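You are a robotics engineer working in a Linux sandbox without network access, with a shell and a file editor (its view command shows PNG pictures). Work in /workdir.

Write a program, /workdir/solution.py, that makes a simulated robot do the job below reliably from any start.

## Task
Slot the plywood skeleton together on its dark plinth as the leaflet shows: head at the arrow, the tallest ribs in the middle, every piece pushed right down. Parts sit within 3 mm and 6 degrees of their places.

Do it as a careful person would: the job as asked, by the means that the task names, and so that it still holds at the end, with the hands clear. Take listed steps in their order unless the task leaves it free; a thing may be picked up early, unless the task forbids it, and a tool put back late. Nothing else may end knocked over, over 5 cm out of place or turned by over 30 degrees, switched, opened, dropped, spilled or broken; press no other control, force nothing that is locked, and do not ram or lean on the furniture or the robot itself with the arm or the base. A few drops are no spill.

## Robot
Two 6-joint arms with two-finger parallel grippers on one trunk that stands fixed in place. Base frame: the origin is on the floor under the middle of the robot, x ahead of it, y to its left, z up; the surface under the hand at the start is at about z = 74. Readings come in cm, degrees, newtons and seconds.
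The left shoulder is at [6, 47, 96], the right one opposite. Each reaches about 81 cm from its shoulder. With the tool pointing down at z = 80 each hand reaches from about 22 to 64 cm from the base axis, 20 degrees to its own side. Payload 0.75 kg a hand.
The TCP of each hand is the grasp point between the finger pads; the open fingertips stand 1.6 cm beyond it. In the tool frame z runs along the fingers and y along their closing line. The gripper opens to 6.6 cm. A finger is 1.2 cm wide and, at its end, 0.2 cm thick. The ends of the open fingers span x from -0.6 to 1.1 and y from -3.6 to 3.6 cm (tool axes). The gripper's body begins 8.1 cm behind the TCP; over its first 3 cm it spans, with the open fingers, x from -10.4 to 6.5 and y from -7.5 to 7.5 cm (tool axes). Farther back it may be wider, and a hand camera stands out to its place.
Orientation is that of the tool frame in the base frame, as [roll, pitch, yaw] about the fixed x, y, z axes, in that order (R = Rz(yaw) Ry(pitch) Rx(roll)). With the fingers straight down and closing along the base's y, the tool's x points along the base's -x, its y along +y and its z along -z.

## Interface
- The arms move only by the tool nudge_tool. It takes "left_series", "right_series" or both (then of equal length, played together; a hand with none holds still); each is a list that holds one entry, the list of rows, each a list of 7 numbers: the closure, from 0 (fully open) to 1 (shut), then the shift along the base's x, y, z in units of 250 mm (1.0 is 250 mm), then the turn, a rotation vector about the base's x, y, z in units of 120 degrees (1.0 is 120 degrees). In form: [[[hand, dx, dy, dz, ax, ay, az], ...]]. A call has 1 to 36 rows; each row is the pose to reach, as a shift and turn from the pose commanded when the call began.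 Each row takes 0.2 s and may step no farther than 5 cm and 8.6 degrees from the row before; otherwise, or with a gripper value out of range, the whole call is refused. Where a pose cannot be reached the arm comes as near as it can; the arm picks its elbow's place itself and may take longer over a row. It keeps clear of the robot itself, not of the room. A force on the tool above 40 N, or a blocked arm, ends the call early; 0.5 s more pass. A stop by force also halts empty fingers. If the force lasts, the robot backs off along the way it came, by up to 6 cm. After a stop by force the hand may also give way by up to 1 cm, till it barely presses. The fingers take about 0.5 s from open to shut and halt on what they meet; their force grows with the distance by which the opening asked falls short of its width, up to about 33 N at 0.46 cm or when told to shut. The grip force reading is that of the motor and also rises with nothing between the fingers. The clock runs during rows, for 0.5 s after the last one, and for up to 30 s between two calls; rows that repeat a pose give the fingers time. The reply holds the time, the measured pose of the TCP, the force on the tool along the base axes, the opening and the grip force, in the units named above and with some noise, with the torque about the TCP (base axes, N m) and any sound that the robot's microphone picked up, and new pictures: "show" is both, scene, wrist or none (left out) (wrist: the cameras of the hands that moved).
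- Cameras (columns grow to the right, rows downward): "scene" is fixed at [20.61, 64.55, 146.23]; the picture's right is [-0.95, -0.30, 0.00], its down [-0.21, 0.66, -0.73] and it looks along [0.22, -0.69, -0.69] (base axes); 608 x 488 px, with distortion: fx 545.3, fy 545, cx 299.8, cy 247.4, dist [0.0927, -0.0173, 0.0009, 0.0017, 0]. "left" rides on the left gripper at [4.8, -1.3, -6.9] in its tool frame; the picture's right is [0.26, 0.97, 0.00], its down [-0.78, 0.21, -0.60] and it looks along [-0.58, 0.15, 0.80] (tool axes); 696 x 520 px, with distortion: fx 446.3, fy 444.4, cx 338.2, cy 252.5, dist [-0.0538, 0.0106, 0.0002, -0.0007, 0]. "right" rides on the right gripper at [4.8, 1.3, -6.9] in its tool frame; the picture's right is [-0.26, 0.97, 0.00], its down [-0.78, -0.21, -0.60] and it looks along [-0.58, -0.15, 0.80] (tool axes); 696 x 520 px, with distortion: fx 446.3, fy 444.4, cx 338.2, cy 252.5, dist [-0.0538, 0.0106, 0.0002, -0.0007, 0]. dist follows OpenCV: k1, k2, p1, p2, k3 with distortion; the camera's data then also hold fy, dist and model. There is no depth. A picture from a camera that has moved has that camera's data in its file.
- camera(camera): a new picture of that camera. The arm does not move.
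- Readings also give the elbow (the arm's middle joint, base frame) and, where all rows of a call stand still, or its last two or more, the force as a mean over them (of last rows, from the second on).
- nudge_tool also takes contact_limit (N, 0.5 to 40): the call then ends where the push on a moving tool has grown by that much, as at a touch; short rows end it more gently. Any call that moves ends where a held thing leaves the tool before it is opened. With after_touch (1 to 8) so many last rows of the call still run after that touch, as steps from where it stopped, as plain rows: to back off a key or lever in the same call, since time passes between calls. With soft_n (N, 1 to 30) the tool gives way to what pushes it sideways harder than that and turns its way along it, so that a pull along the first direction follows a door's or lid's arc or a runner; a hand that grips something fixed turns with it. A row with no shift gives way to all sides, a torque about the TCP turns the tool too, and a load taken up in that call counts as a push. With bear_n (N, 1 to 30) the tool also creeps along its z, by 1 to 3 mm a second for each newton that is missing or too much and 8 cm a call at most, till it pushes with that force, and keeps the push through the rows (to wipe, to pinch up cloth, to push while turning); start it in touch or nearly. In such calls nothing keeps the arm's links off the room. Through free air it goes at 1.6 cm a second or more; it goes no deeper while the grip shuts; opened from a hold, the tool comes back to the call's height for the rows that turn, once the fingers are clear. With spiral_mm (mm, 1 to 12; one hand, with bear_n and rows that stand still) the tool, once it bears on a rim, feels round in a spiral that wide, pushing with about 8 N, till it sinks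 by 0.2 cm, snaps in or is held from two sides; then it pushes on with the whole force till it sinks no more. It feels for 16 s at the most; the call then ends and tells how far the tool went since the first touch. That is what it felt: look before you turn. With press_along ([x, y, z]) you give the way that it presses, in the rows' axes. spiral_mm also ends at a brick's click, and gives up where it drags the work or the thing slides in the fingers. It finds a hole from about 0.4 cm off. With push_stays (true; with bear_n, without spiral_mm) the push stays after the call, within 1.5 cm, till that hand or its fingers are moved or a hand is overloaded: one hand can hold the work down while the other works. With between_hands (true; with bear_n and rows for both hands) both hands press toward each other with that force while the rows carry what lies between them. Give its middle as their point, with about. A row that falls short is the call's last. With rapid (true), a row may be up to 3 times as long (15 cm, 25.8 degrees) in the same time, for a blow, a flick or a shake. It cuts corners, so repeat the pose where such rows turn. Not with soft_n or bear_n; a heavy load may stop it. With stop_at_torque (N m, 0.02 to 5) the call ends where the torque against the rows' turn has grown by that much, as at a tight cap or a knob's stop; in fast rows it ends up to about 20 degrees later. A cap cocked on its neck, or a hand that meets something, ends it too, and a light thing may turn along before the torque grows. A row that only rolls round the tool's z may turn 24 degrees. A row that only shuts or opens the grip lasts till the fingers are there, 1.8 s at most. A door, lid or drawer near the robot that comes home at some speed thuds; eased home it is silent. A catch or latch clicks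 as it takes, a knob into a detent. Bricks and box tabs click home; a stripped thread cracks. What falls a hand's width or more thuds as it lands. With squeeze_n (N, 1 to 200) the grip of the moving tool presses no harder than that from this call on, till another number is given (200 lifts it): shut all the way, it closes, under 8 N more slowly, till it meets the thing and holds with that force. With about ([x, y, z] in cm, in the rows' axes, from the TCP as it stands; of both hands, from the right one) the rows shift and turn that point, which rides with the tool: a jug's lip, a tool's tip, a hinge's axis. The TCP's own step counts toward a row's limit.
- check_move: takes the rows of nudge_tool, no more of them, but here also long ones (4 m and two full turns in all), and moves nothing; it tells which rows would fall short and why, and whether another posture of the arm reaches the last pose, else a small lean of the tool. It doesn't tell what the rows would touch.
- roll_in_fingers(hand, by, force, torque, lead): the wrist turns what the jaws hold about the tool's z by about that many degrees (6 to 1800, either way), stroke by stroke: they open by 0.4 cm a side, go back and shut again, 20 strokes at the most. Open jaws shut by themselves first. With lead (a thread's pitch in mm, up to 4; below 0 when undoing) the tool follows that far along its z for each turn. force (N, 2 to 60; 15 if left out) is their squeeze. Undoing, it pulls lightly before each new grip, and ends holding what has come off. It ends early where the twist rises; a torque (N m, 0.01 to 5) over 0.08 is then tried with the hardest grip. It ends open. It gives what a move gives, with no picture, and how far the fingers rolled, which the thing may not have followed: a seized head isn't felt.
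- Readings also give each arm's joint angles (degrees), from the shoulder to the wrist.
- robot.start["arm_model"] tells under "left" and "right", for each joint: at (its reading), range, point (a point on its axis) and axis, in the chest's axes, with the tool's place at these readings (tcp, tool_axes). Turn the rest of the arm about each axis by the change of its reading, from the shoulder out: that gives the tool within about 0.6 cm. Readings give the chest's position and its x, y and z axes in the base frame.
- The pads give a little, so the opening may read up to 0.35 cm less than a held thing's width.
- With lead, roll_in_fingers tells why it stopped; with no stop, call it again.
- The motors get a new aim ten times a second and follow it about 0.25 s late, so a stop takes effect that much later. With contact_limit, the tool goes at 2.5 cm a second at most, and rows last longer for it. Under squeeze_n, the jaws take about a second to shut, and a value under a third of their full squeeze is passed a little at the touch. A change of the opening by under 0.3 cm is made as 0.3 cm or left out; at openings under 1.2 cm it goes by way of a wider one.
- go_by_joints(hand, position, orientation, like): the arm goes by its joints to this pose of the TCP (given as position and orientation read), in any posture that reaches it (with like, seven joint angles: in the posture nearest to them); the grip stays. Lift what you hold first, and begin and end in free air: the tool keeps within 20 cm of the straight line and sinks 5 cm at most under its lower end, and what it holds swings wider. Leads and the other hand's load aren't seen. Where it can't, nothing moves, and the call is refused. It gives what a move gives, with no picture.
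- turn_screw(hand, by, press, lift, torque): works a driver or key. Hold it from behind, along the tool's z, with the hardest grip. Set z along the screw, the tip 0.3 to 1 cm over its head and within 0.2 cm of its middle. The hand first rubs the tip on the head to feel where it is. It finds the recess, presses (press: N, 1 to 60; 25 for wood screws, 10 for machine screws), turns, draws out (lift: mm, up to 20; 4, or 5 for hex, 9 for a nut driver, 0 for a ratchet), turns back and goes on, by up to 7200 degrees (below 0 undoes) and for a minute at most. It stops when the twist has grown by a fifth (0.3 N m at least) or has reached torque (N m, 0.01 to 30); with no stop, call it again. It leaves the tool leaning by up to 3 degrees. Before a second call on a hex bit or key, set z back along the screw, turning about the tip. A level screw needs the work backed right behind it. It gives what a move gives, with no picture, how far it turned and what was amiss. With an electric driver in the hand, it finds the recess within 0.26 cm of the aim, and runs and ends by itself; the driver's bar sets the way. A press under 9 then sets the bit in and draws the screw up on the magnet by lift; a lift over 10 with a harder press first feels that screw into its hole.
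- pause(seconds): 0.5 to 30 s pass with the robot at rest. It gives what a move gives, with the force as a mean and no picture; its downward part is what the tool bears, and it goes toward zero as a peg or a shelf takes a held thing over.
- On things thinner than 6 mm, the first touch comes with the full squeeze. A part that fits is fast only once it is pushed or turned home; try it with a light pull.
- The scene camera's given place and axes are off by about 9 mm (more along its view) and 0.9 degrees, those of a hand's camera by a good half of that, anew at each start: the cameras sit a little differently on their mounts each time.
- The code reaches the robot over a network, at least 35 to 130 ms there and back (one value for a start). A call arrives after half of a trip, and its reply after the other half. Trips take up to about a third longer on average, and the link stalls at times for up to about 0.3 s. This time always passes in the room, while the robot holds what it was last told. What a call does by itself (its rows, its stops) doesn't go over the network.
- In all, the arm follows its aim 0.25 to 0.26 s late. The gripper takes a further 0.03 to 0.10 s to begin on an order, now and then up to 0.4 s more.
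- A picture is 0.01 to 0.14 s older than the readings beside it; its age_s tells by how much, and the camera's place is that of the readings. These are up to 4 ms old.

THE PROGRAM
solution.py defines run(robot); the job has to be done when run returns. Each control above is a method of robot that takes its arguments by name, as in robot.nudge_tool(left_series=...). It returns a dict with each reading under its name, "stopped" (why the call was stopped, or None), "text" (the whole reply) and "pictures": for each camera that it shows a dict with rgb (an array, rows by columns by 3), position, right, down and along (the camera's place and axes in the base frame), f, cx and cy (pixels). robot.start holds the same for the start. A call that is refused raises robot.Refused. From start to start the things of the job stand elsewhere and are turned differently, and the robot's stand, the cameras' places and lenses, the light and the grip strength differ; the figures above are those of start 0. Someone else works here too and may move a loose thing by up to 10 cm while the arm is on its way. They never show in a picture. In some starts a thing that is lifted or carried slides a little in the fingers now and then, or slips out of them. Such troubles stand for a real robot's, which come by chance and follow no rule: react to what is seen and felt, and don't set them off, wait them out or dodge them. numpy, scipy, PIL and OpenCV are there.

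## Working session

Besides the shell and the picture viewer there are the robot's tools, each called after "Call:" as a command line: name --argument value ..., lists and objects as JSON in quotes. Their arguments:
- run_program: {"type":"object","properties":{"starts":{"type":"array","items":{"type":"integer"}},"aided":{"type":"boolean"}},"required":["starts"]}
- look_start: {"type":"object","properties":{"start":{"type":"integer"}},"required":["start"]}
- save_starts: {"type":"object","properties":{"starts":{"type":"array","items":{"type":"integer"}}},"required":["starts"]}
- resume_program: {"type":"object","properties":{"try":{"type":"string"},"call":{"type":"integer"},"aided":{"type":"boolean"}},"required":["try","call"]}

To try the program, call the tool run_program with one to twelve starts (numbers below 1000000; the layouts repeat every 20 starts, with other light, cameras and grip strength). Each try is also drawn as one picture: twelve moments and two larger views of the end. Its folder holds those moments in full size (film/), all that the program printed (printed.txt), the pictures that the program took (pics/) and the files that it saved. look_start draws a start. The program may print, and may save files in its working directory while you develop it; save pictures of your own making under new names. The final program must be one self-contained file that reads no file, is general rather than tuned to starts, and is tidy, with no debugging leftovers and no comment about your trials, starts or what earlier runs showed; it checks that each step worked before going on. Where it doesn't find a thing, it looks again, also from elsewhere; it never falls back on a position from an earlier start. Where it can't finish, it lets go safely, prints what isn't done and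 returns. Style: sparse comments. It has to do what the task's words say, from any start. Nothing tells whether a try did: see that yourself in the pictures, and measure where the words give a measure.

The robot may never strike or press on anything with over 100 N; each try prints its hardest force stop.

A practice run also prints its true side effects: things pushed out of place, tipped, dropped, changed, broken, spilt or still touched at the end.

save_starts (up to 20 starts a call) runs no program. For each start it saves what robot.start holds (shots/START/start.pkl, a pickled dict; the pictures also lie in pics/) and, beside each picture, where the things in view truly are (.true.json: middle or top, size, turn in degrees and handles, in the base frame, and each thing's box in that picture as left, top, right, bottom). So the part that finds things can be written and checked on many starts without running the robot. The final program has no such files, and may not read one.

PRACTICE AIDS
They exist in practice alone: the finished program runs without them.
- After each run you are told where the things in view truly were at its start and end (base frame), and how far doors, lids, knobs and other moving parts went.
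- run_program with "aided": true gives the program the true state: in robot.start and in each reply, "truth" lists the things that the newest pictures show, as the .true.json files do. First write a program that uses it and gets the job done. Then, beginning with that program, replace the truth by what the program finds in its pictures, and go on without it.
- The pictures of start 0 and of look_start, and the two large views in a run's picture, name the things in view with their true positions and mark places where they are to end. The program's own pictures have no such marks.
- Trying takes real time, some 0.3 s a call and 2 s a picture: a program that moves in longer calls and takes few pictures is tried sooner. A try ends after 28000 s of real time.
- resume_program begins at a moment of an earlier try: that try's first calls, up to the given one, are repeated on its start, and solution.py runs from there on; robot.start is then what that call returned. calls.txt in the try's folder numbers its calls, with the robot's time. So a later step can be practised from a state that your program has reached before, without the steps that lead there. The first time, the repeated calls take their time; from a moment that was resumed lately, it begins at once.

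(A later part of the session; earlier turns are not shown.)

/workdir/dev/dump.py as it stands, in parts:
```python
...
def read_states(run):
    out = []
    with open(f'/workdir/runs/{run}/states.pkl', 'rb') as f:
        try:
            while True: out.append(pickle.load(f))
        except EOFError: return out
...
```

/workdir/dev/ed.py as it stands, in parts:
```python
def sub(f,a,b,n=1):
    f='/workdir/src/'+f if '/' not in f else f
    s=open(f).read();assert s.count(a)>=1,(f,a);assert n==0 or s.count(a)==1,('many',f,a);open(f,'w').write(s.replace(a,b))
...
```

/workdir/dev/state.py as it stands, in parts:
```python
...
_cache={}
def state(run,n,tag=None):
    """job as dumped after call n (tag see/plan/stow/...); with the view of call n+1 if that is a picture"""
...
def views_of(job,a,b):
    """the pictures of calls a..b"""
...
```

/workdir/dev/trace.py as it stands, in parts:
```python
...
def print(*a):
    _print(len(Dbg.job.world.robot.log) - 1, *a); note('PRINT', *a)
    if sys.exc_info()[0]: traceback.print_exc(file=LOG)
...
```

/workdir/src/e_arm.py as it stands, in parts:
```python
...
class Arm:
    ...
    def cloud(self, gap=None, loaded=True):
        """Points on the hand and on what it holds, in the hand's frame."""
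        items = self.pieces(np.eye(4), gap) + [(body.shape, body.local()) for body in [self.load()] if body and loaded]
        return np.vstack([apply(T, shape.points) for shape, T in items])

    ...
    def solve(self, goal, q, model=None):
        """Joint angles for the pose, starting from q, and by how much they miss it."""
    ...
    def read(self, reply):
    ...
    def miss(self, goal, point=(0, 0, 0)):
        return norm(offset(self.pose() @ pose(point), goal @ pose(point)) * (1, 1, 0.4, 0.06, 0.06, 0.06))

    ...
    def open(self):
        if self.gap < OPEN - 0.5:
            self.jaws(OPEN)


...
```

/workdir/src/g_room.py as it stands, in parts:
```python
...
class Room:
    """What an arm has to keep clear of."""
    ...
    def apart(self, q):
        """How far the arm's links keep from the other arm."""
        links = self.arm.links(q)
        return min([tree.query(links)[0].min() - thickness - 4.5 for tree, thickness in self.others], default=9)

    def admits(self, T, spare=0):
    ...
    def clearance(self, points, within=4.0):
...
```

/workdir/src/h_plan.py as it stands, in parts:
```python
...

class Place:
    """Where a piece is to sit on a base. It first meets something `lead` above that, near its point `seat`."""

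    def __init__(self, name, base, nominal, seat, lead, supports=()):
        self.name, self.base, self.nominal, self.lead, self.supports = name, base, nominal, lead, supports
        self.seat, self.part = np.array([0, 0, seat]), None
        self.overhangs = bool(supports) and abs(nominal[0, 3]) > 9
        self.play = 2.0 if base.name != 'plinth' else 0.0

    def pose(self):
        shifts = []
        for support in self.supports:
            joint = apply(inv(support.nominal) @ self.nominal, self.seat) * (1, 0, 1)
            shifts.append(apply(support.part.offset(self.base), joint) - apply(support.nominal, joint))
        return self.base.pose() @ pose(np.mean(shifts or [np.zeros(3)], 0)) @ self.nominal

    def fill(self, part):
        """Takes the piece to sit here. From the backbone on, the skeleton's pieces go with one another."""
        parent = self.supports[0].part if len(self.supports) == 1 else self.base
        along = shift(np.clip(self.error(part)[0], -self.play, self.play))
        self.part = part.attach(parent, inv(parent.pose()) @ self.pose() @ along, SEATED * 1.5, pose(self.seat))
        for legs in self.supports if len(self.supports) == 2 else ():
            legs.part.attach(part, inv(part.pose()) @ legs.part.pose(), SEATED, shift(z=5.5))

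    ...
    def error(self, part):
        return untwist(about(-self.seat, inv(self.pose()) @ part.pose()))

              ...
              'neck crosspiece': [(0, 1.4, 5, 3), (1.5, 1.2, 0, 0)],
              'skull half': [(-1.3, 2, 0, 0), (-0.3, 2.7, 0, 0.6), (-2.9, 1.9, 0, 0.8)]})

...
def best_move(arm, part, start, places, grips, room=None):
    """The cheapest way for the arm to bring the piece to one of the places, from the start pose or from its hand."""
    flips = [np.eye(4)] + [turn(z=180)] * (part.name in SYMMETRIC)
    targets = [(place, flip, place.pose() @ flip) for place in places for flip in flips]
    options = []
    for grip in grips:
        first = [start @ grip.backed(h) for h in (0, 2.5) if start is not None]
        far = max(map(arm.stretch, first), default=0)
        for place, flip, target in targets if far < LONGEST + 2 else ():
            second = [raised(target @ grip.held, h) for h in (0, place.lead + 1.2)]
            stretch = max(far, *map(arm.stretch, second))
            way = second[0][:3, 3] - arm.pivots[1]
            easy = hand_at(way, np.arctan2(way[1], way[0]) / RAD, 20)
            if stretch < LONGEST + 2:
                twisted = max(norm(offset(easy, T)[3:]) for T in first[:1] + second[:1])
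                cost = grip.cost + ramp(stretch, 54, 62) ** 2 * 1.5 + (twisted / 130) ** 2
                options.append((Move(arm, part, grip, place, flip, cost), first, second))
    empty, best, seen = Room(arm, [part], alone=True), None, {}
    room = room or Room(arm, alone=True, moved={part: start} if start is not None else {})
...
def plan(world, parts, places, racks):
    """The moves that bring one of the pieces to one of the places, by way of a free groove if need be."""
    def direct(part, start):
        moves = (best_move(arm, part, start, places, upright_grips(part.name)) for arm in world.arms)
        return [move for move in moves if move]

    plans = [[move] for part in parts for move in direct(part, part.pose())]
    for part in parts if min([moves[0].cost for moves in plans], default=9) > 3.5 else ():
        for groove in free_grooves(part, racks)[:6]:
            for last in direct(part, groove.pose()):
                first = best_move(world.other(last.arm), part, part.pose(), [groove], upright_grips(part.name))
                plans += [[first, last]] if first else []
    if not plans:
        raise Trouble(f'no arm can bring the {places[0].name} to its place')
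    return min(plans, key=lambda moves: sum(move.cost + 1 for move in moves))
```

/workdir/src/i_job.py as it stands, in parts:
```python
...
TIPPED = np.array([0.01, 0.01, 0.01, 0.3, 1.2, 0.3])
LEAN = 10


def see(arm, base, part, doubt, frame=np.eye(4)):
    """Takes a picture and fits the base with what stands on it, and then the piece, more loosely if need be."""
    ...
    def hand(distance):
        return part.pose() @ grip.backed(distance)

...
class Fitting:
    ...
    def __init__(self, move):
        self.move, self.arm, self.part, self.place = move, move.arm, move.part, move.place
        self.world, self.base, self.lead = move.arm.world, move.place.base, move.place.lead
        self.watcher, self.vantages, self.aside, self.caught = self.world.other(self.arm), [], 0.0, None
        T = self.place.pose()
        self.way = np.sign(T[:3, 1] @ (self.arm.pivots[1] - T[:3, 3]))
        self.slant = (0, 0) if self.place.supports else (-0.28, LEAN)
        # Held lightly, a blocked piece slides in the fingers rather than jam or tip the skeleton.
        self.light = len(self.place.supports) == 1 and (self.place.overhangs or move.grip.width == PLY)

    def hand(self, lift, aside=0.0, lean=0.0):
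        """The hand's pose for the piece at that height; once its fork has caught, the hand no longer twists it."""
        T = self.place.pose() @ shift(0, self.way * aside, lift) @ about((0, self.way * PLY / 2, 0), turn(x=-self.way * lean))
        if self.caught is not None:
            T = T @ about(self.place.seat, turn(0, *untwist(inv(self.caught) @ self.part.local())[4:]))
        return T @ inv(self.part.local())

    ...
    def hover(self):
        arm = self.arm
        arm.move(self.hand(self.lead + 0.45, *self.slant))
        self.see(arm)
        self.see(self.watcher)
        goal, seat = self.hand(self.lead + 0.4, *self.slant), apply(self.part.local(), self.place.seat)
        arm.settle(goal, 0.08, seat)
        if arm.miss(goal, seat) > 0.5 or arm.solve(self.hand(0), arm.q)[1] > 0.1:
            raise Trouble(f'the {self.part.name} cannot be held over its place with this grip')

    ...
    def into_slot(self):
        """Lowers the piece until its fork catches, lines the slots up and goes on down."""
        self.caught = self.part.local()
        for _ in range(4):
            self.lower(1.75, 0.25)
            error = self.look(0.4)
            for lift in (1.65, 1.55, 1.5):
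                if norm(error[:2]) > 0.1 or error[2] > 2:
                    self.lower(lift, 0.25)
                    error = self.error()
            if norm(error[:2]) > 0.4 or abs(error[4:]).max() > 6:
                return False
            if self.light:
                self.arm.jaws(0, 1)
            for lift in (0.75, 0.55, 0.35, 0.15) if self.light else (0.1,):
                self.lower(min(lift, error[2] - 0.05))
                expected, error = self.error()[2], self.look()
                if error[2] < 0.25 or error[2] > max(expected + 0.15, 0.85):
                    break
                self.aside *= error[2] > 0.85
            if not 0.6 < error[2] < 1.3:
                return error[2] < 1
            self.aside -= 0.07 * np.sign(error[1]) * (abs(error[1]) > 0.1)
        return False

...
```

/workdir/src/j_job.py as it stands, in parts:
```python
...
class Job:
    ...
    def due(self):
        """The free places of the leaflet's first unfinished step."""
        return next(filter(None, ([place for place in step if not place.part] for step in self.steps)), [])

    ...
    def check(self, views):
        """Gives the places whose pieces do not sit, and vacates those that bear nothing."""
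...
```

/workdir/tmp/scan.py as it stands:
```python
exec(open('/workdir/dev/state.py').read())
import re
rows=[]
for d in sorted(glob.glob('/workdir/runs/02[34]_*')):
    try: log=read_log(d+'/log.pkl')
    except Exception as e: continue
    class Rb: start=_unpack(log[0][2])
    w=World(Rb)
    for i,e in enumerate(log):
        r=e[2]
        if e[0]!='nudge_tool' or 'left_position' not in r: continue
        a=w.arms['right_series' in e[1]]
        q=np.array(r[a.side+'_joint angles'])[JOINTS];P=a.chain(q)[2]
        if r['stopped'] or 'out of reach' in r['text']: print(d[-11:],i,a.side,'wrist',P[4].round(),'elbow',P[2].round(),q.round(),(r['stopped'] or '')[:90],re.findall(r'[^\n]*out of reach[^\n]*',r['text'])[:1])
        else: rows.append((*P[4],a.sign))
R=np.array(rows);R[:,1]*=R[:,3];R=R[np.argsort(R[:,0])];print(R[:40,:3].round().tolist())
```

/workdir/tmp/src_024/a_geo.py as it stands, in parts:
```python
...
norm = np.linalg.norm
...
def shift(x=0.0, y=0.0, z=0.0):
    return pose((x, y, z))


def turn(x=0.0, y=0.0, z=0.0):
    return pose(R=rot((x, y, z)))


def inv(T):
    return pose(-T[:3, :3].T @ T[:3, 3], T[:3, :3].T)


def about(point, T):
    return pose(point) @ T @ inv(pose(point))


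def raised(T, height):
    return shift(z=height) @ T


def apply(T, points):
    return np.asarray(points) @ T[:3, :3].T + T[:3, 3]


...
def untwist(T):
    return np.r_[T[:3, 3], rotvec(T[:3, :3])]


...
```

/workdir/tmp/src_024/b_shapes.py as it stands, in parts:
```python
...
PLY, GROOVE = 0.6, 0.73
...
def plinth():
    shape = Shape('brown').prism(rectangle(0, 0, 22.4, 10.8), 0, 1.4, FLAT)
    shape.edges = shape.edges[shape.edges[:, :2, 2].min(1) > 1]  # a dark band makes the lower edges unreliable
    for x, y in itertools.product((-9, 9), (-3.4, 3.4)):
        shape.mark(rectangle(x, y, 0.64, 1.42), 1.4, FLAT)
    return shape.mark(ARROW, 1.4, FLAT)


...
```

```bash
cd /workdir && sed -i "s/02\[34\]_\*/025_*/" tmp/scan.py && sed -i 's/else: rows.append((\*P\[4\],a.sign))/else: rows.append((*P[4],a.sign,*r[a.side+"_position"]))/; s/print(R\[:40,:3\].round().tolist())/print(R[:12].round().tolist());R=R[np.argsort(R[:,4])];print(R[:30].round().tolist())/' tmp/scan.py && python tmp/scan.py 2>&1 | cut -c1-1500; grep -n "PRINT" runs/025_start52/trace.txt | head
```

```text
025_start52 407 right wrist [ -6. -13. 116.] elbow [  3. -40. 126.] [109.   4. 104. -14.  80. 101.]  ["right hand out of reach, approached as far as the arm can: row 24 (row 24: the arm would meet the robot's body; short by 2.6 cm and 2.0 degrees)"]
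[[6.0, -4.0, 115.0, 1.0, 17.0, -7.0, 99.0], [6.0, -4.0, 115.0, 1.0, 17.0, -7.0, 99.0], [7.0, 3.0, 114.0, 1.0, 16.0, 0.0, 97.0], [7.0, 3.0, 114.0, 1.0, 16.0, 0.0, 97.0], [7.0, 8.0, 110.0, -1.0, 13.0, -4.0, 92.0], [7.0, 8.0, 110.0, -1.0, 13.0, -4.0, 92.0], [10.0, 19.0, 114.0, -1.0, 19.0, -13.0, 98.0], [12.0, -8.0, 114.0, 1.0, 22.0, -11.0, 97.0], [12.0, -10.0, 111.0, 1.0, 23.0, -13.0, 95.0], [12.0, -10.0, 111.0, 1.0, 23.0, -13.0, 95.0], [12.0, 12.0, 123.0, 1.0, 16.0, 13.0, 103.0], [12.0, 30.0, 123.0, 1.0, 16.0, 31.0, 103.0]]
[[7.0, 8.0, 110.0, -1.0, 13.0, -4.0, 92.0], [7.0, 8.0, 110.0, -1.0, 13.0, -4.0, 92.0], [12.0, 30.0, 123.0, 1.0, 16.0, 31.0, 103.0], [12.0, 12.0, 123.0, 1.0, 16.0, 13.0, 103.0], [12.0, 14.0, 124.0, -1.0, 16.0, -15.0, 104.0], [7.0, 3.0, 114.0, 1.0, 16.0, 0.0, 97.0], [7.0, 3.0, 114.0, 1.0, 16.0, 0.0, 97.0], [13.0, 30.0, 123.0, 1.0, 17.0, 31.0, 103.0], [14.0, 37.0, 123.0, -1.0, 17.0, -38.0, 103.0], [13.0, 28.0, 123.0, 1.0, 17.0, 27.0, 104.0], [6.0, -4.0, 115.0, 1.0, 17.0, -7.0, 99.0], [6.0, -4.0, 115.0, 1.0, 17.0, -7.0, 99.0], [14.0, 38.0, 124.0, 1.0, 17.0, 38.0, 105.0], [14.0, 32.0, 124.0, -1.0, 17.0, -33.0, 104.0], [14.0, 9.0, 123.0, -1.0, 17.0, -10.0, 104.0], [14.0, 9.0, 123.0, 1.0, 18.0, 9.0, 103.0], [15.0, 12.0, 123.0, -1.0, 18.0, -12.0, 103.0], [15.0, 27.0, 124.0, 1.0, 18.0, 27.0, 105.0], [15.0, 13.0, 123.0, -1.0, 18.0, -14.0, 104.0], [15.0, 37.0, 124.0, 1.0, 19.0, 37.0, 104.0], [15.0, 16.0, 122.0, 1.0, 19.0, 17.0, 103.0], [15.0, 38.0, 124.0, 1.0, 19.0, 38.0, 105.0], [10.0, 19.0, 114.0, -1.0, 19.0, -13.0, 98.0], [17.0, 28.0, 124.0, -1.0, 19.0, -27.0, 104.0], [16.0, 33.0, 123.0, -1.0, 19.0, -32.0, 104.0], [16.0, 33.0, 123.0, 1.0, 19.0, 32.0, 104.0], [16.0, 13.0, 123.0, 1.0, 19.0, 12.0, 103.0], [16.0, 33.0, 124.0, 1.0, 19.0, 32.0, 104.0], [17.0, 13.0, 123.0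, -1.0, 19.0, -12.0, 104.0], [16.0, 33.0, 123.0, 1.0, 19.0, 32.0, 104.0]]
276:407 691s PRINT Trouble: the right arm fell short.
490:673 1155s PRINT The skeleton is complete.
```

```bash
cd /workdir && cp -r src tmp/src_025 && cat dev/ed.py && cat > tmp/e1.py <<'EOF'
exec(open('dev/ed.py').read())
sub('g_room.py','''        """How far the arm's links keep from the other arm."""
        links = self.arm.links(q)
        return min([tree.query(links)[0].min() - thickness - 4.5 for tree, thickness in self.others], default=9)
''','''        """How far the arm's links keep from the other arm, and its wrist from the robot's chest."""
        links = self.arm.links(q)
        return min([links[-1, 0] - 2] + [tree.query(links)[0].min() - thickness - 4.5 for tree, thickness in self.others])
''')
sub('h_plan.py','''        self.play = 2.0 if base.name != 'plinth' else 0.0
''','''        self.play = 2.0 if base.name != 'plinth' else 0.0
        self.slant = (0, 0) if supports else (-0.28, LEAN)
''')
sub('h_plan.py','''    def fill(self, part):''','''    def side(self, arm):
        T = self.pose()
        return np.sign(T[:3, 1] @ (arm.pivots[1] - T[:3, 3]))

    def above(self, side, lift, aside=0.0, lean=0.0):
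        """The piece's pose on its way in, shifted and leaning toward that side."""
        return self.pose() @ shift(0, side * aside, lift) @ about((0, side * PLY / 2, 0), turn(x=-side * lean))

    def fill(self, part):''')
sub('h_plan.py','''class Place:''','''LEAN = 10


class Place:''')
sub('i_job.py','LEAN = 10\n','')
sub('h_plan.py','''    targets = [(place, flip, place.pose() @ flip) for place in places for flip in flips]
''','''    targets = [(place, flip, [place.pose() @ flip, place.above(place.side(arm), place.lead + 1.2, *place.slant) @ flip])
               for place in places for flip in flips]
''')
sub('h_plan.py','''            second = [raised(target @ grip.held, h) for h in (0, place.lead + 1.2)]
''','''            second = [T @ grip.held for T in target]
''')
sub('h_plan.py',"default=9) > 3.5 else","default=9) > 2.8 else")
sub('h_plan.py',"(-2.9, 1.9, 0, 0.8)","(-2.9, 1.9, 0, 1.5)")
sub('i_job.py','''        T = self.place.pose()
        self.way = np.sign(T[:3, 1] @ (self.arm.pivots[1] - T[:3, 3]))
        self.slant = (0, 0) if self.place.supports else (-0.28, LEAN)
''','''        self.way, self.slant = self.place.side(self.arm), self.place.slant
''')
sub('i_job.py','''        T = self.place.pose() @ shift(0, self.way * aside, lift) @ about((0, self.way * PLY / 2, 0), turn(x=-self.way * lean))
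''','''        T = self.place.above(self.way, lift, aside, lean)
''')
sub('i_job.py','''        if arm.miss(goal, seat) > 0.5 or arm.solve(self.hand(0), arm.q)[1] > 0.1:
''','''        free = Room(arm, alone=True).clearance(apply(self.hand(0), arm.cloud(loaded=False)))
        if arm.miss(goal, seat) > 0.5 or arm.solve(self.hand(0), arm.q)[1] > 0.1 or free < -0.45:
''')
sub('i_job.py',"if norm(error[:2]) > 0.4 or abs(error[4:]).max() > 6:","if norm(error[:2]) > 0.4 or error[2] > 2.1 or abs(error[4:]).max() > 6:")
EOF
python tmp/e1.py && cat dev/lib.py | head -30 && dev/mk.sh && python dev/synth.py 1 9 & 
sleep 1; cd /workdir; sleep 3; python dev/synth.py 11 8; wait
```

```text
def sub(f,a,b,n=1):
    f='/workdir/src/'+f if '/' not in f else f
    s=open(f).read();assert s.count(a)>=1,(f,a);assert n==0 or s.count(a)==1,('many',f,a);open(f,'w').write(s.replace(a,b))
def between(f,a,b,new):
    f='/workdir/src/'+f if '/' not in f else f
    s=open(f).read();i=s.index(a);j=s.index(b,i) if b else len(s);open(f,'w').write(s[:i]+new+s[j:])
import glob,pickle,sys,time
exec(''.join(open(f).read() for f in sorted(glob.glob('/workdir/src/[a-y]_*.py'))),globals())
sys.path.insert(0,'/workdir/dev')
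from sheet import sheet
np.set_printoptions(precision=2,suppress=True,linewidth=170)
def overlay(world,view,scale=1.0,crop=None,bodies=None,gamma=.75):
    scene=world.known();world.draw(view,scene);C=inv(view.arm.camera.pose())
    im=cv2.resize((255*(view.rgb/255.)**gamma).astype(np.uint8),None,fx=scale,fy=scale,interpolation=cv2.INTER_CUBIC if scale>1 else cv2.INTER_AREA);U=[]
    for i,b in enumerate(scene):
        M=C@b.pose();P=view.samples(b.shape,M,i,3/min(scale,1))[0];u=view.pixels(apply(M,P))
        for x,y in np.round((u+.5)*scale-.5).astype(int): im[y,x]=(0,255,255) if b.shape.colour=='wood' else (255,0,255)
        if crop is not None and b in crop:U.append(u*scale)
    if U and len(np.vstack(U)):
        U=np.vstack(U);a=np.maximum(U.min(0)-30,0).astype(int);b=(U.max(0)+30).astype(int);im=im[a[1]:b[1],a[0]:b[0]]
    return np.ascontiguousarray(im[::-1,::-1])
exec(open('/workdir/dev/rec.py').read(),globals())
def load(run): return [(n,k,_unpack(r)) for n,k,r in read_log(f'/workdir/runs/{run}/log.pkl')]
1 12s R(2.0,2.0)t30=0.8 Re(8.9)t5=0.2 Le(8.9)t35=1.0 Re(7.1)t10=0.2 Re(7.1)t0=0.4 Re(6.4)t10=0.2 Le(6.4)t30=0.6 R(1.5,3.6)t25=2.7 L(1.5,3.6)t5=1.1>R(1.5,3.6)t25=2.9 R(3.1)t0=0.8 L(3.1)t0=0.3>R(3.1)t0=1.4 R(1.5,1.2)t0=0.8>L(1.5,1.2)t5=0.8 L(1.3,2.0)t5=0.6 R(1.3,2.0)t0=0.3>L(1.3,2.0)t5=0.7
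11 14s L(6.0,2.0)t40l5=2.9 Re(8.9)t10=0.3 Le(8.9)t50=1.8 Re(7.1)t10=0.3 Re(7.1)t0=0.7 Re(6.4)t10=0.3 Re(6.4)t5=1.0 R(1.5,3.6)t25=1.8 L(1.5,3.6)t0=1.0>R(1.5,3.6)t25=1.9 R(3.1)t0=0.8 L(3.1)t5=0.3>R(3.1)t0=1.4 R(1.5,1.2)t15=2.0 L(1.3,2.0)t15=0.9 R(1.3,2.0)t0=0.3>L(1.3,2.0)t20=1.1
9 9s R(2.0,2.0)t30=1.1 Re(8.9)t5=0.2 Le(8.9)t10=0.1>Re(8.9)t0=0.3 Re(7.1)t10=0.2 Re(7.1)t10=0.9 Re(6.4)t10=0.2 Re(6.4)t20=1.2 R(1.5,3.6)t25=1.8 L(1.5,3.6)t45=2.8 R(3.1)t0=0.8 L(3.1)t10=0.3>R(3.1)t0=1.4 Re(1.4)t25=4.2 L(1.3,2.0)t25=1.6 R(1.3,2.0)t0=0.2>L(1.3,2.0)t35=2.2
8 23s L(2.0,2.0)t30=1.0 Le(8.9)t10=0.2 Re(8.9)t30=0.7 Le(7.1)t10=0.2 Re(7.1)t25=0.5 Le(6.4)t10=0.2 Re(6.4)t20=0.4 L(1.5,3.6)t-10=3.7 L(1.5,3.6)t5=1.1>R(1.5,3.6)t-10=4.4 R(3.1)t0=0.9 L(3.1)t0=0.3>R(3.1)t0=1.6 L(1.5,1.2)t0=0.6 L(1.3,2.0)t5=0.7 R(1.3,2.0)t0=0.2>L(1.3,2.0)t5=0.7
```

Call:
run_program --starts '[62,63,64,65,66,67,68]'

```text
start 62: the program ran to its end; ended at 958 s after 577 calls; force stops 0; side effects: none; picture: runs/026_start62/film.png
truly, at the start (base frame, cm): dark plinth middle [51.9, -4.1, 74.7], turned -89.0 degrees; pair of legs middle [36.8, -6.5, 78.0], turned -90.0 degrees; pair of legs middle [37.6, -12.2, 78.0], turned -86.0 degrees; backbone middle [63.2, -8.5, 77.0], turned -83.0 degrees; shortest rib middle [36.8, 11.5, 78.0], turned -90.0 degrees; short rib middle [38.6, -26.6, 78.9], turned -86.0 degrees; tall rib middle [36.8, 0.7, 79.8], turned -90.0 degrees; tallest rib middle [36.8, 18.7, 80.7], turned -90.0 degrees; tallest rib middle [38.1, -19.4, 80.7], turned -86.0 degrees; tall rib middle [38.8, -30.2, 79.8], turned -86.0 degrees; short rib middle [36.8, 4.3, 78.9], turned -90.0 degrees; shortest rib middle [36.8, -2.9, 78.0], turned -90.0 degrees; tail bone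 middle [36.8, 15.1, 76.5], turned -90.0 degrees; tail bone middle [38.4, -23.0, 76.5], turned -86.0 degrees; neck crosspiece middle [37.9, -15.8, 75.9], turned -86.0 degrees; skull half middle [36.8, 7.9, 76.3], turned 0.0 degrees
truly, at the end (base frame, cm): dark plinth middle [51.9, -4.1, 74.7], turned -89.0 degrees; pair of legs middle [51.7, 4.9, 78.0], turned -89.0 degrees; pair of legs middle [52.1, -13.1, 78.0], turned -89.0 degrees; backbone middle [51.9, -5.3, 80.8], turned -89.0 degrees; shortest rib middle [51.7, 2.9, 81.5], turned -88.0 degrees; short rib middle [51.8, 0.9, 82.4], turned -87.0 degrees; tall rib middle [52.0, -7.1, 83.3], turned -89.0 degrees; tallest rib middle [51.9, -3.1, 84.2], turned -89.0 degrees; tallest rib middle [51.9, -5.1, 84.2], turned -89.0 degrees; tall rib middle [51.8, -1.1, 83.3], turned -89.0 degrees; short rib middle [52.0, -9.1, 82.4], turned -89.0 degrees; shortest rib middle [52.1, -11.1, 81.5], turned -89.0 degrees; tail bone middle [52.2, -15.7, 81.2], turned -89.0 degrees; tail bone middle [52.2, -18.1, 80.2], turned -89.0 degrees; neck crosspiece middle [51.6, 9.3, 82.6], turned -89.0 degrees; skull half middle [50.2, 10.4, 83.3], turned -89.0 degrees
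577 The skeleton is complete.
real 944 cpu 133 p1 p1 b1 A1 A1 B1 B1 C1 C1 D1 D1 t1 t1 t1 n1 n1 s1 s1 s1

start 63: the program ran to its end; ended at 960 s after 593 calls; force stops 0; side effects: none; picture: runs/026_start63/film.png
truly, at the start (base frame, cm): dark plinth middle [41.6, 5.8, 74.7], turned -87.0 degrees; pair of legs middle [28.4, 14.2, 78.0], turned -88.0 degrees; pair of legs middle [26.5, -3.1, 78.0], turned -90.0 degrees; backbone middle [58.0, 7.8, 77.0], turned -99.0 degrees; shortest rib middle [27.7, 32.2, 78.0], turned -88.0 degrees; short rib middle [26.4, -17.5, 78.9], turned -90.0 degrees; tall rib middle [28.1, 21.4, 79.8], turned -88.0 degrees; tallest rib middle [27.4, 39.4, 80.7], turned -88.0 degrees; tallest rib middle [26.4, -10.3, 80.7], turned -90.0 degrees; tall rib middle [26.4, -21.1, 79.8], turned -90.0 degrees; short rib middle [28.0, 25.0, 78.9], turned -88.0 degrees; shortest rib middle [28.3, 17.8, 78.0], turned -88.0 degrees; tail bone middle [27.6, 35.8, 76.5], turned -88.0 degrees; tail bone middle [26.4, -13.9, 76.5], turned -90.0 degrees; neck crosspiece middle [26.5, -6.7, 75.9], turned -90.0 degrees; skull half middle [27.8, 28.6, 76.3], turned 2.0 degrees
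truly, at the end (base frame, cm): dark plinth middle [41.6, 5.8, 74.7], turned -86.0 degrees; pair of legs middle [41.0, 14.8, 78.0], turned -86.0 degrees; pair of legs middle [42.2, -3.1, 78.0], turned -86.0 degrees; backbone middle [41.7, 4.6, 80.8], turned -86.0 degrees; shortest rib middle [42.0, -1.2, 81.5], turned 94.0 degrees; short rib middle [41.9, 0.9, 82.4], turned -86.0 degrees; tall rib middle [41.4, 8.8, 83.3], turned -86.0 degrees; tallest rib middle [41.5, 6.8, 84.2], turned -86.0 degrees; tallest rib middle [41.7, 4.8, 84.2], turned -86.0 degrees; tall rib middle [41.8, 2.8, 83.3], turned -86.0 degrees; short rib middle [41.3, 10.8, 82.4], turned -86.0 degrees; shortest rib middle [41.1, 12.8, 81.5], turned -87.0 degrees; tail bone middle [42.3, -5.8, 81.2], turned -86.0 degrees; tail bone middle [42.5, -8.1, 80.2], turned -86.0 degrees; neck crosspiece middle [40.8, 19.2, 82.6], turned -89.0 degrees; skull half middle [42.1, 20.4, 83.3], turned -89.0 degrees
593 The skeleton is complete.
real 968 cpu 136 p1 p3 b1 A1 A1 B1 B1 C1 C1 D1 D1 t1 t1 t1 n1 s1 s1 s1

start 64: the program ran to its end; ended at 1009 s after 606 calls; force stops 0; side effects: none; picture: runs/026_start64/film.png
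truly, at the start (base frame, cm): dark plinth middle [48.8, 11.8, 74.7], turned -94.0 degrees; pair of legs middle [34.0, 18.9, 78.0], turned -92.0 degrees; pair of legs middle [33.5, 2.6, 78.0], turned -87.0 degrees; backbone middle [58.8, 7.8, 77.0], turned -90.0 degrees; shortest rib middle [34.6, 36.9, 78.0], turned -92.0 degrees; short rib middle [34.3, -11.7, 78.9], turned -87.0 degrees; tall rib middle [34.2, 26.1, 79.8], turned -92.0 degrees; tallest rib middle [34.9, 44.1, 80.7], turned -92.0 degrees; tallest rib middle [33.9, -4.5, 80.7], turned -87.0 degrees; tall rib middle [34.6, -15.3, 79.8], turned -87.0 degrees; short rib middle [34.4, 29.7, 78.9], turned -92.0 degrees; shortest rib middle [34.1, 22.5, 78.0], turned -92.0 degrees; tail bone middle [34.8, 40.5, 76.5], turned -92.0 degrees; tail bone middle [34.1, -8.1, 76.5], turned -87.0 degrees; neck crosspiece middle [33.7, -0.9, 75.9], turned -87.0 degrees; skull half middle [34.5, 33.3, 76.3], turned -2.0 degrees
truly, at the end (base frame, cm): dark plinth middle [48.8, 11.8, 74.7], turned -94.0 degrees; pair of legs middle [49.4, 20.8, 78.0], turned -94.0 degrees; pair of legs middle [48.1, 2.9, 78.0], turned -94.0 degrees; backbone middle [48.7, 10.6, 80.8], turned -94.0 degrees; shortest rib middle [48.2, 4.8, 81.5], turned -95.0 degrees; short rib middle [48.4, 6.8, 82.4], turned -95.0 degrees; tall rib middle [49.0, 14.8, 83.3], turned -94.0 degrees; tallest rib middle [48.8, 12.8, 84.2], turned -94.0 degrees; tallest rib middle [48.7, 10.8, 84.2], turned -94.0 degrees; tall rib middle [48.5, 8.8, 83.3], turned -95.0 degrees; short rib middle [49.1, 16.8, 82.4], turned -94.0 degrees; shortest rib middle [49.3, 18.8, 81.5], turned -94.0 degrees; tail bone middle [47.9, 0.2, 81.2], turned -94.0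 degrees; tail bone middle [47.7, -2.2, 80.2], turned -94.0 degrees; neck crosspiece middle [49.8, 25.2, 82.6], turned -95.0 degrees; skull half middle [51.3, 26.2, 83.3], turned -95.0 degrees
606 The skeleton is complete.
real 995 cpu 137 p1 p3 b1 A1 A1 B1 B1 C1 C1 D1 D1 D1 t1 t1 t1 n1 s1 s1 s1

start 65: the program ran to its end; ended at 1063 s after 638 calls; force stops 0; side effects: none; picture: runs/026_start65/film.png
truly, at the start (base frame, cm): dark plinth middle [43.5, -4.3, 74.7], turned -87.0 degrees; pair of legs middle [44.1, 11.9, 78.0], turned -70.0 degrees; pair of legs middle [28.4, -6.4, 78.0], turned -95.0 degrees; backbone middle [55.5, -0.1, 77.0], turned -88.0 degrees; shortest rib middle [37.9, 28.9, 78.0], turned -70.0 degrees; short rib middle [27.1, -20.8, 78.9], turned -95.0 degrees; tall rib middle [41.6, 18.7, 79.8], turned -70.0 degrees; tallest rib middle [35.5, 35.6, 80.7], turned -70.0 degrees; tallest rib middle [27.8, -13.6, 80.7], turned -95.0 degrees; tall rib middle [26.8, -24.3, 79.8], turned -95.0 degrees; short rib middle [40.4, 22.1, 78.9], turned -70.0 degrees; shortest rib middle [42.8, 15.3, 78.0], turned -70.0 degrees; tail bone middle [36.7, 32.2, 76.5], turned -70.0 degrees; tail bone middle [27.4, -17.2, 76.5], turned -95.0 degrees; neck crosspiece middle [28.1, -10.0, 75.9], turned -95.0 degrees; skull half middle [39.1, 25.5, 76.3], turned 20.0 degrees
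truly, at the end (base frame, cm): dark plinth middle [43.5, -4.3, 74.7], turned -87.0 degrees; pair of legs middle [43.1, 4.7, 78.0], turned -87.0 degrees; pair of legs middle [43.9, -13.3, 78.0], turned -87.0 degrees; backbone middle [43.6, -5.5, 80.8], turned -88.0 degrees; shortest rib middle [43.2, 2.7, 81.5], turned -87.0 degrees; short rib middle [43.7, -9.3, 82.4], turned -87.0 degrees; tall rib middle [43.4, -1.3, 83.3], turned -88.0 degrees; tallest rib middle [43.5, -3.3, 84.2], turned -88.0 degrees; tallest rib middle [43.6, -5.3, 84.2], turned -88.0 degrees; tall rib middle [43.6, -7.3, 83.3], turned -88.0 degrees; short rib middle [43.3, 0.7, 82.4], turned -87.0 degrees; shortest rib middle [43.8, -11.3, 81.5], turned 92.0 degrees; tail bone middle [44.0, -15.9, 81.2], turned -88.0 degrees; tail bone middle [44.1, -18.3, 80.2], turned -87.0 degrees; neck crosspiece middle [43.0, 9.1, 82.6], turned -84.0 degrees; skull half middle [41.4, 10.1, 83.3], turned -84.0 degrees
638 The skeleton is complete.
real 1038 cpu 139 p1 p1 b1 A1 A1 B1 B1 C1 C1 D1 D1 D1 t1 t1 t1 n1 n1 s1 s1 s1

start 66: the program ran to its end; ended at 1018 s after 623 calls; force stops 0; side effects: none; picture: runs/026_start66/film.png
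truly, at the start (base frame, cm): dark plinth middle [48.3, -4.1, 74.7], turned -84.0 degrees; pair of legs middle [33.5, 0.4, 78.0], turned -95.0 degrees; pair of legs middle [33.2, -9.5, 78.0], turned -94.0 degrees; backbone middle [59.2, -3.0, 77.0], turned -84.0 degrees; shortest rib middle [34.9, 18.3, 78.0], turned -95.0 degrees; short rib middle [32.2, -23.9, 78.9], turned -94.0 degrees; tall rib middle [34.0, 7.5, 79.8], turned -95.0 degrees; tallest rib middle [35.5, 25.5, 80.7], turned -95.0 degrees; tallest rib middle [32.7, -16.7, 80.7], turned -94.0 degrees; tall rib middle [31.9, -27.5, 79.8], turned -94.0 degrees; short rib middle [34.3, 11.1, 78.9], turned -95.0 degrees; shortest rib middle [33.7, 4.0, 78.0], turned -95.0 degrees; tail bone middle [35.2, 21.9, 76.5], turned -95.0 degrees; tail bone middle [32.4, -20.3, 76.5], turned -94.0 degrees; neck crosspiece middle [32.9, -13.1, 75.9], turned -94.0 degrees; skull half middle [34.6, 14.7, 76.3], turned -5.0 degrees
truly, at the end (base frame, cm): dark plinth middle [48.3, -4.1, 74.7], turned -85.0 degrees; pair of legs middle [47.5, 4.8, 78.0], turned -84.0 degrees; pair of legs middle [49.2, -13.1, 78.0], turned -85.0 degrees; backbone middle [48.4, -5.3, 80.8], turned -85.0 degrees; shortest rib middle [49.0, -11.1, 81.5], turned -85.0 degrees; short rib middle [48.8, -9.1, 82.4], turned -85.0 degrees; tall rib middle [48.6, -7.1, 83.3], turned -85.0 degrees; tallest rib middle [48.2, -3.2, 84.2], turned -85.0 degrees; tallest rib middle [48.4, -5.1, 84.2], turned -85.0 degrees; tall rib middle [48.1, -1.2, 83.3], turned -85.0 degrees; short rib middle [47.9, 0.8, 82.4], turned -84.0 degrees; shortest rib middle [47.7, 2.8, 81.5], turned -85.0 degrees; tail bone middle [49.4, -15.7, 81.2], turned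 -85.0 degrees; tail bone middle [49.6, -18.1, 80.2], turned -85.0 degrees; neck crosspiece middle [47.1, 9.2, 82.6], turned -85.0 degrees; skull half middle [45.6, 10.3, 83.3], turned -85.0 degrees
623 The skeleton is complete.
real 1024 cpu 139 p1 p1 b1 A1 A1 B1 B1 C1 C1 D2 D1 D1 t1 t1 t1 n1 n1 s1 s1 s1

start 67: the program ran to its end; ended at 1276 s after 795 calls; force stops 0; side effects: none; picture: runs/026_start67/film.png
truly, at the start (base frame, cm): dark plinth middle [42.2, 5.4, 74.7], turned -97.0 degrees; pair of legs middle [28.3, 11.6, 78.0], turned -90.0 degrees; pair of legs middle [27.4, -3.0, 78.0], turned -93.0 degrees; backbone middle [55.4, 12.6, 77.0], turned -104.0 degrees; shortest rib middle [28.5, 29.6, 78.0], turned -90.0 degrees; short rib middle [26.7, -17.4, 78.9], turned -93.0 degrees; tall rib middle [28.4, 18.8, 79.8], turned -90.0 degrees; tallest rib middle [28.5, 36.8, 80.7], turned -90.0 degrees; tallest rib middle [27.0, -10.2, 80.7], turned -93.0 degrees; tall rib middle [26.5, -21.0, 79.8], turned -93.0 degrees; short rib middle [28.4, 22.4, 78.9], turned -90.0 degrees; shortest rib middle [28.4, 15.2, 78.0], turned -90.0 degrees; tail bone middle [28.5, 33.2, 76.5], turned -90.0 degrees; tail bone middle [26.9, -13.8, 76.5], turned -93.0 degrees; neck crosspiece middle [27.2, -6.6, 75.9], turned -93.0 degrees; skull half middle [28.4, 26.0, 76.3], turned 0.0 degrees
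truly, at the end (base frame, cm): dark plinth middle [42.2, 5.4, 74.7], turned -97.0 degrees; pair of legs middle [41.1, -3.5, 78.0], turned -97.0 degrees; pair of legs middle [43.4, 14.4, 78.0], turned -97.0 degrees; backbone middle [42.1, 4.3, 80.8], turned -97.0 degrees; shortest rib middle [43.2, 12.4, 81.5], turned -97.0 degrees; short rib middle [41.6, 0.5, 82.4], turned -97.0 degrees; tall rib middle [42.6, 8.4, 83.3], turned -98.0 degrees; tallest rib middle [42.4, 6.5, 84.2], turned -98.0 degrees; tallest rib middle [42.1, 4.5, 84.2], turned -97.0 degrees; tall rib middle [41.9, 2.5, 83.3], turned -98.0 degrees; short rib middle [42.9, 10.4, 82.4], turned -98.0 degrees; shortest rib middle [41.3, -1.5, 81.5], turned 83.0 degrees; tail bone middle [40.7, -6.0, 81.2], turned -97.0 degrees; tail bone middle [40.4, -8.4, 80.2], turned -98.0 degrees; neck crosspiece middle [44.0, 18.7, 82.6], turned -96.0 degrees; skull half middle [42.7, 20.1, 83.3], turned -96.0 degrees
185 Trouble: the pair of legs does not go in.
795 The skeleton is complete.
real 1241 cpu 188 p1 p8 p1 p1 b1 A1 A1 B1 B1 C1 C1 D1 D1 D1 t1 t1 t1 n1 s1 s1 s1

start 68: the program ran to its end; ended at 991 s after 590 calls; force stops 0; side effects: none; picture: runs/026_start68/film.png
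truly, at the start (base frame, cm): dark plinth middle [43.3, 5.8, 74.7], turned -97.0 degrees; pair of legs middle [26.5, 12.1, 78.0], turned -93.0 degrees; pair of legs middle [27.0, 3.8, 78.0], turned -85.0 degrees; backbone middle [56.4, 4.8, 77.0], turned -87.0 degrees; shortest rib middle [27.5, 30.0, 78.0], turned -93.0 degrees; short rib middle [28.1, -10.6, 78.9], turned -85.0 degrees; tall rib middle [26.9, 19.2, 79.8], turned -93.0 degrees; tallest rib middle [27.8, 37.2, 80.7], turned -93.0 degrees; tallest rib middle [27.5, -3.4, 80.7], turned -85.0 degrees; tall rib middle [28.4, -14.1, 79.8], turned -85.0 degrees; short rib middle [27.1, 22.8, 78.9], turned -93.0 degrees; shortest rib middle [26.7, 15.7, 78.0], turned -93.0 degrees; tail bone middle [27.7, 33.6, 76.5], turned -93.0 degrees; tail bone middle [27.8, -7.0, 76.5], turned -85.0 degrees; neck crosspiece middle [27.2, 0.2, 75.9], turned -85.0 degrees; skull half middle [27.2, 26.4, 76.3], turned -3.0 degrees
truly, at the end (base frame, cm): dark plinth middle [43.3, 5.8, 74.7], turned -97.0 degrees; pair of legs middle [44.4, 14.7, 78.0], turned -97.0 degrees; pair of legs middle [42.3, -3.1, 78.0], turned -97.0 degrees; backbone middle [43.2, 4.6, 80.8], turned -97.0 degrees; shortest rib middle [44.2, 12.7, 81.5], turned -97.0 degrees; short rib middle [42.8, 0.8, 82.4], turned -97.0 degrees; tall rib middle [43.7, 8.7, 83.3], turned -97.0 degrees; tallest rib middle [43.5, 6.8, 84.2], turned -97.0 degrees; tallest rib middle [43.2, 4.8, 84.2], turned -97.0 degrees; tall rib middle [43.0, 2.8, 83.3], turned -97.0 degrees; short rib middle [43.9, 10.7, 82.4], turned -97.0 degrees; shortest rib middle [42.6, -1.2, 81.5], turned 83.0 degrees; tail bone middle [42.0, -5.8, 81.2], turned -96.0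 degrees; tail bone middle [41.8, -8.1, 80.2], turned -96.0 degrees; neck crosspiece middle [44.8, 19.1, 82.6], turned -96.0 degrees; skull half middle [43.6, 20.5, 83.3], turned -96.0 degrees
590 The skeleton is complete.
real 1005 cpu 151 p1 p1 b1 A1 A1 B1 B1 C1 C1 D1 D1 D1 t1 t1 t1 n1 s1 s1 s1
```

```bash
cd /workdir && cat > dev/final.py <<'EOF'
exec(open('/workdir/dev/state.py').read())
for pat in sys.argv[1:]:
  for d in sorted(glob.glob('/workdir/runs/'+pat)):
    run=d.split('/')[-1];S=[s for s in read_states(run) if s['tag']=='check']
    if not S: continue
    job,_=state(run,S[-1]['n'],'check')
    if job.due(): print(run,'incomplete');continue
    idx=[i for i,e in enumerate(job.log[:job.n+1]) if e[0]=='camera'][-4:]
    views=views_of(job,idx[0],job.n);job.check(views)
    E=np.array([untwist(about(-np.array([0,0,p.part.shape.height/2]),inv(job.plinth.pose()@p.nominal)@p.part.pose())) for p in job.places])
    D=norm(E[:,:3],axis=1)*10;A=norm(E[:,3:],axis=1)
    print(run,'mm %.1f@%d deg %.1f@%d'%(D.max(),D.argmax(),A[:13].max(),A[:13].argmax()),'neck',E[13,3:].round(1),'skulls',E[14,3:].round(1),E[15,3:].round(1),A[13:].round(1),flush=True)
    _cache.clear()
EOF
python dev/final.py '025*' '026*'
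```

```text
025_start47 mm 1.3@15 deg 1.0@11 neck [-2.8  0.1  0.2] skulls [-0.2 -5.5  0.2] [ 0.2 -5.5  0.2] [2.8 5.5 5.5]
025_start48 mm 0.7@11 deg 1.2@6 neck [-2.6 -0.2  0. ] skulls [-0.1 -5.4  0.1] [ 0.1 -5.5 -0. ] [2.6 5.4 5.5]
025_start49 mm 1.2@14 deg 1.1@12 neck [-0.5  0.4 -3. ] skulls [-0.4 -3.1 -3. ] [-0.9 -2.  -0.1] [3.1 4.3 2.2]
025_start51 mm 1.4@13 deg 0.5@8 neck [-2.9  0.7  0.6] skulls [-0.3 -5.3  0.3] [-6.7 -5.7 -2.7] [3.  5.3 9.2]
025_start52 mm 0.8@13 deg 0.6@6 neck [-3.1 -0.6  0.4] skulls [ 0.7 -5.2  0.9] [ 1.  -5.4  0.5] [3.2 5.3 5.5]
025_start59 mm 0.9@14 deg 0.6@11 neck [-0.8 -0.3 -2. ] skulls [ 0.2 -2.5 -0.7] [ 0.8 -3.5 -2.2] [2.2 2.6 4.2]
025_start61 incomplete
026_start62 mm 1.0@12 deg 1.8@7 neck [-2.9  0.2  0.1] skulls [-0.1 -5.2  0.2] [-0.5 -5.5 -0. ] [2.9 5.2 5.5]
026_start63 mm 0.8@4 deg 0.8@12 neck [-0.4 -0.4 -2.6] skulls [ 0.  -2.5 -1.2] [ 0.2 -3.2 -2.5] [2.6 2.8 4.1]
026_start64 mm 0.7@14 deg 2.1@11 neck [-2.  -0.5 -1.2] skulls [-0.4 -4.4 -1. ] [ 0.4 -4.4 -0.8] [2.4 4.5 4.5]
026_start65 mm 1.9@15 deg 1.0@10 neck [ 0.  -0.   4.1] skulls [ 0.3 -2.2  3.7] [ 0.1 -1.1  0.9] [4.1 4.3 1.4]
026_start66 mm 0.8@13 deg 0.7@10 neck [-2.6 -0.   0.1] skulls [-0.1 -5.2  0. ] [-0.3 -5.5 -0.2] [2.6 5.2 5.5]
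026_start67 mm 0.9@15 deg 1.5@11 neck [-1.6 -0.2  1.2] skulls [-0.  -4.5  1.3] [ 0.3 -4.6  1. ] [2.  4.7 4.7]
026_start68 mm 1.0@15 deg 0.6@10 neck [-2.8 -0.5  0.3] skulls [ 0.3 -5.4  0.3] [ 0.5 -5.7  0.1] [2.8 5.4 5.7]
```

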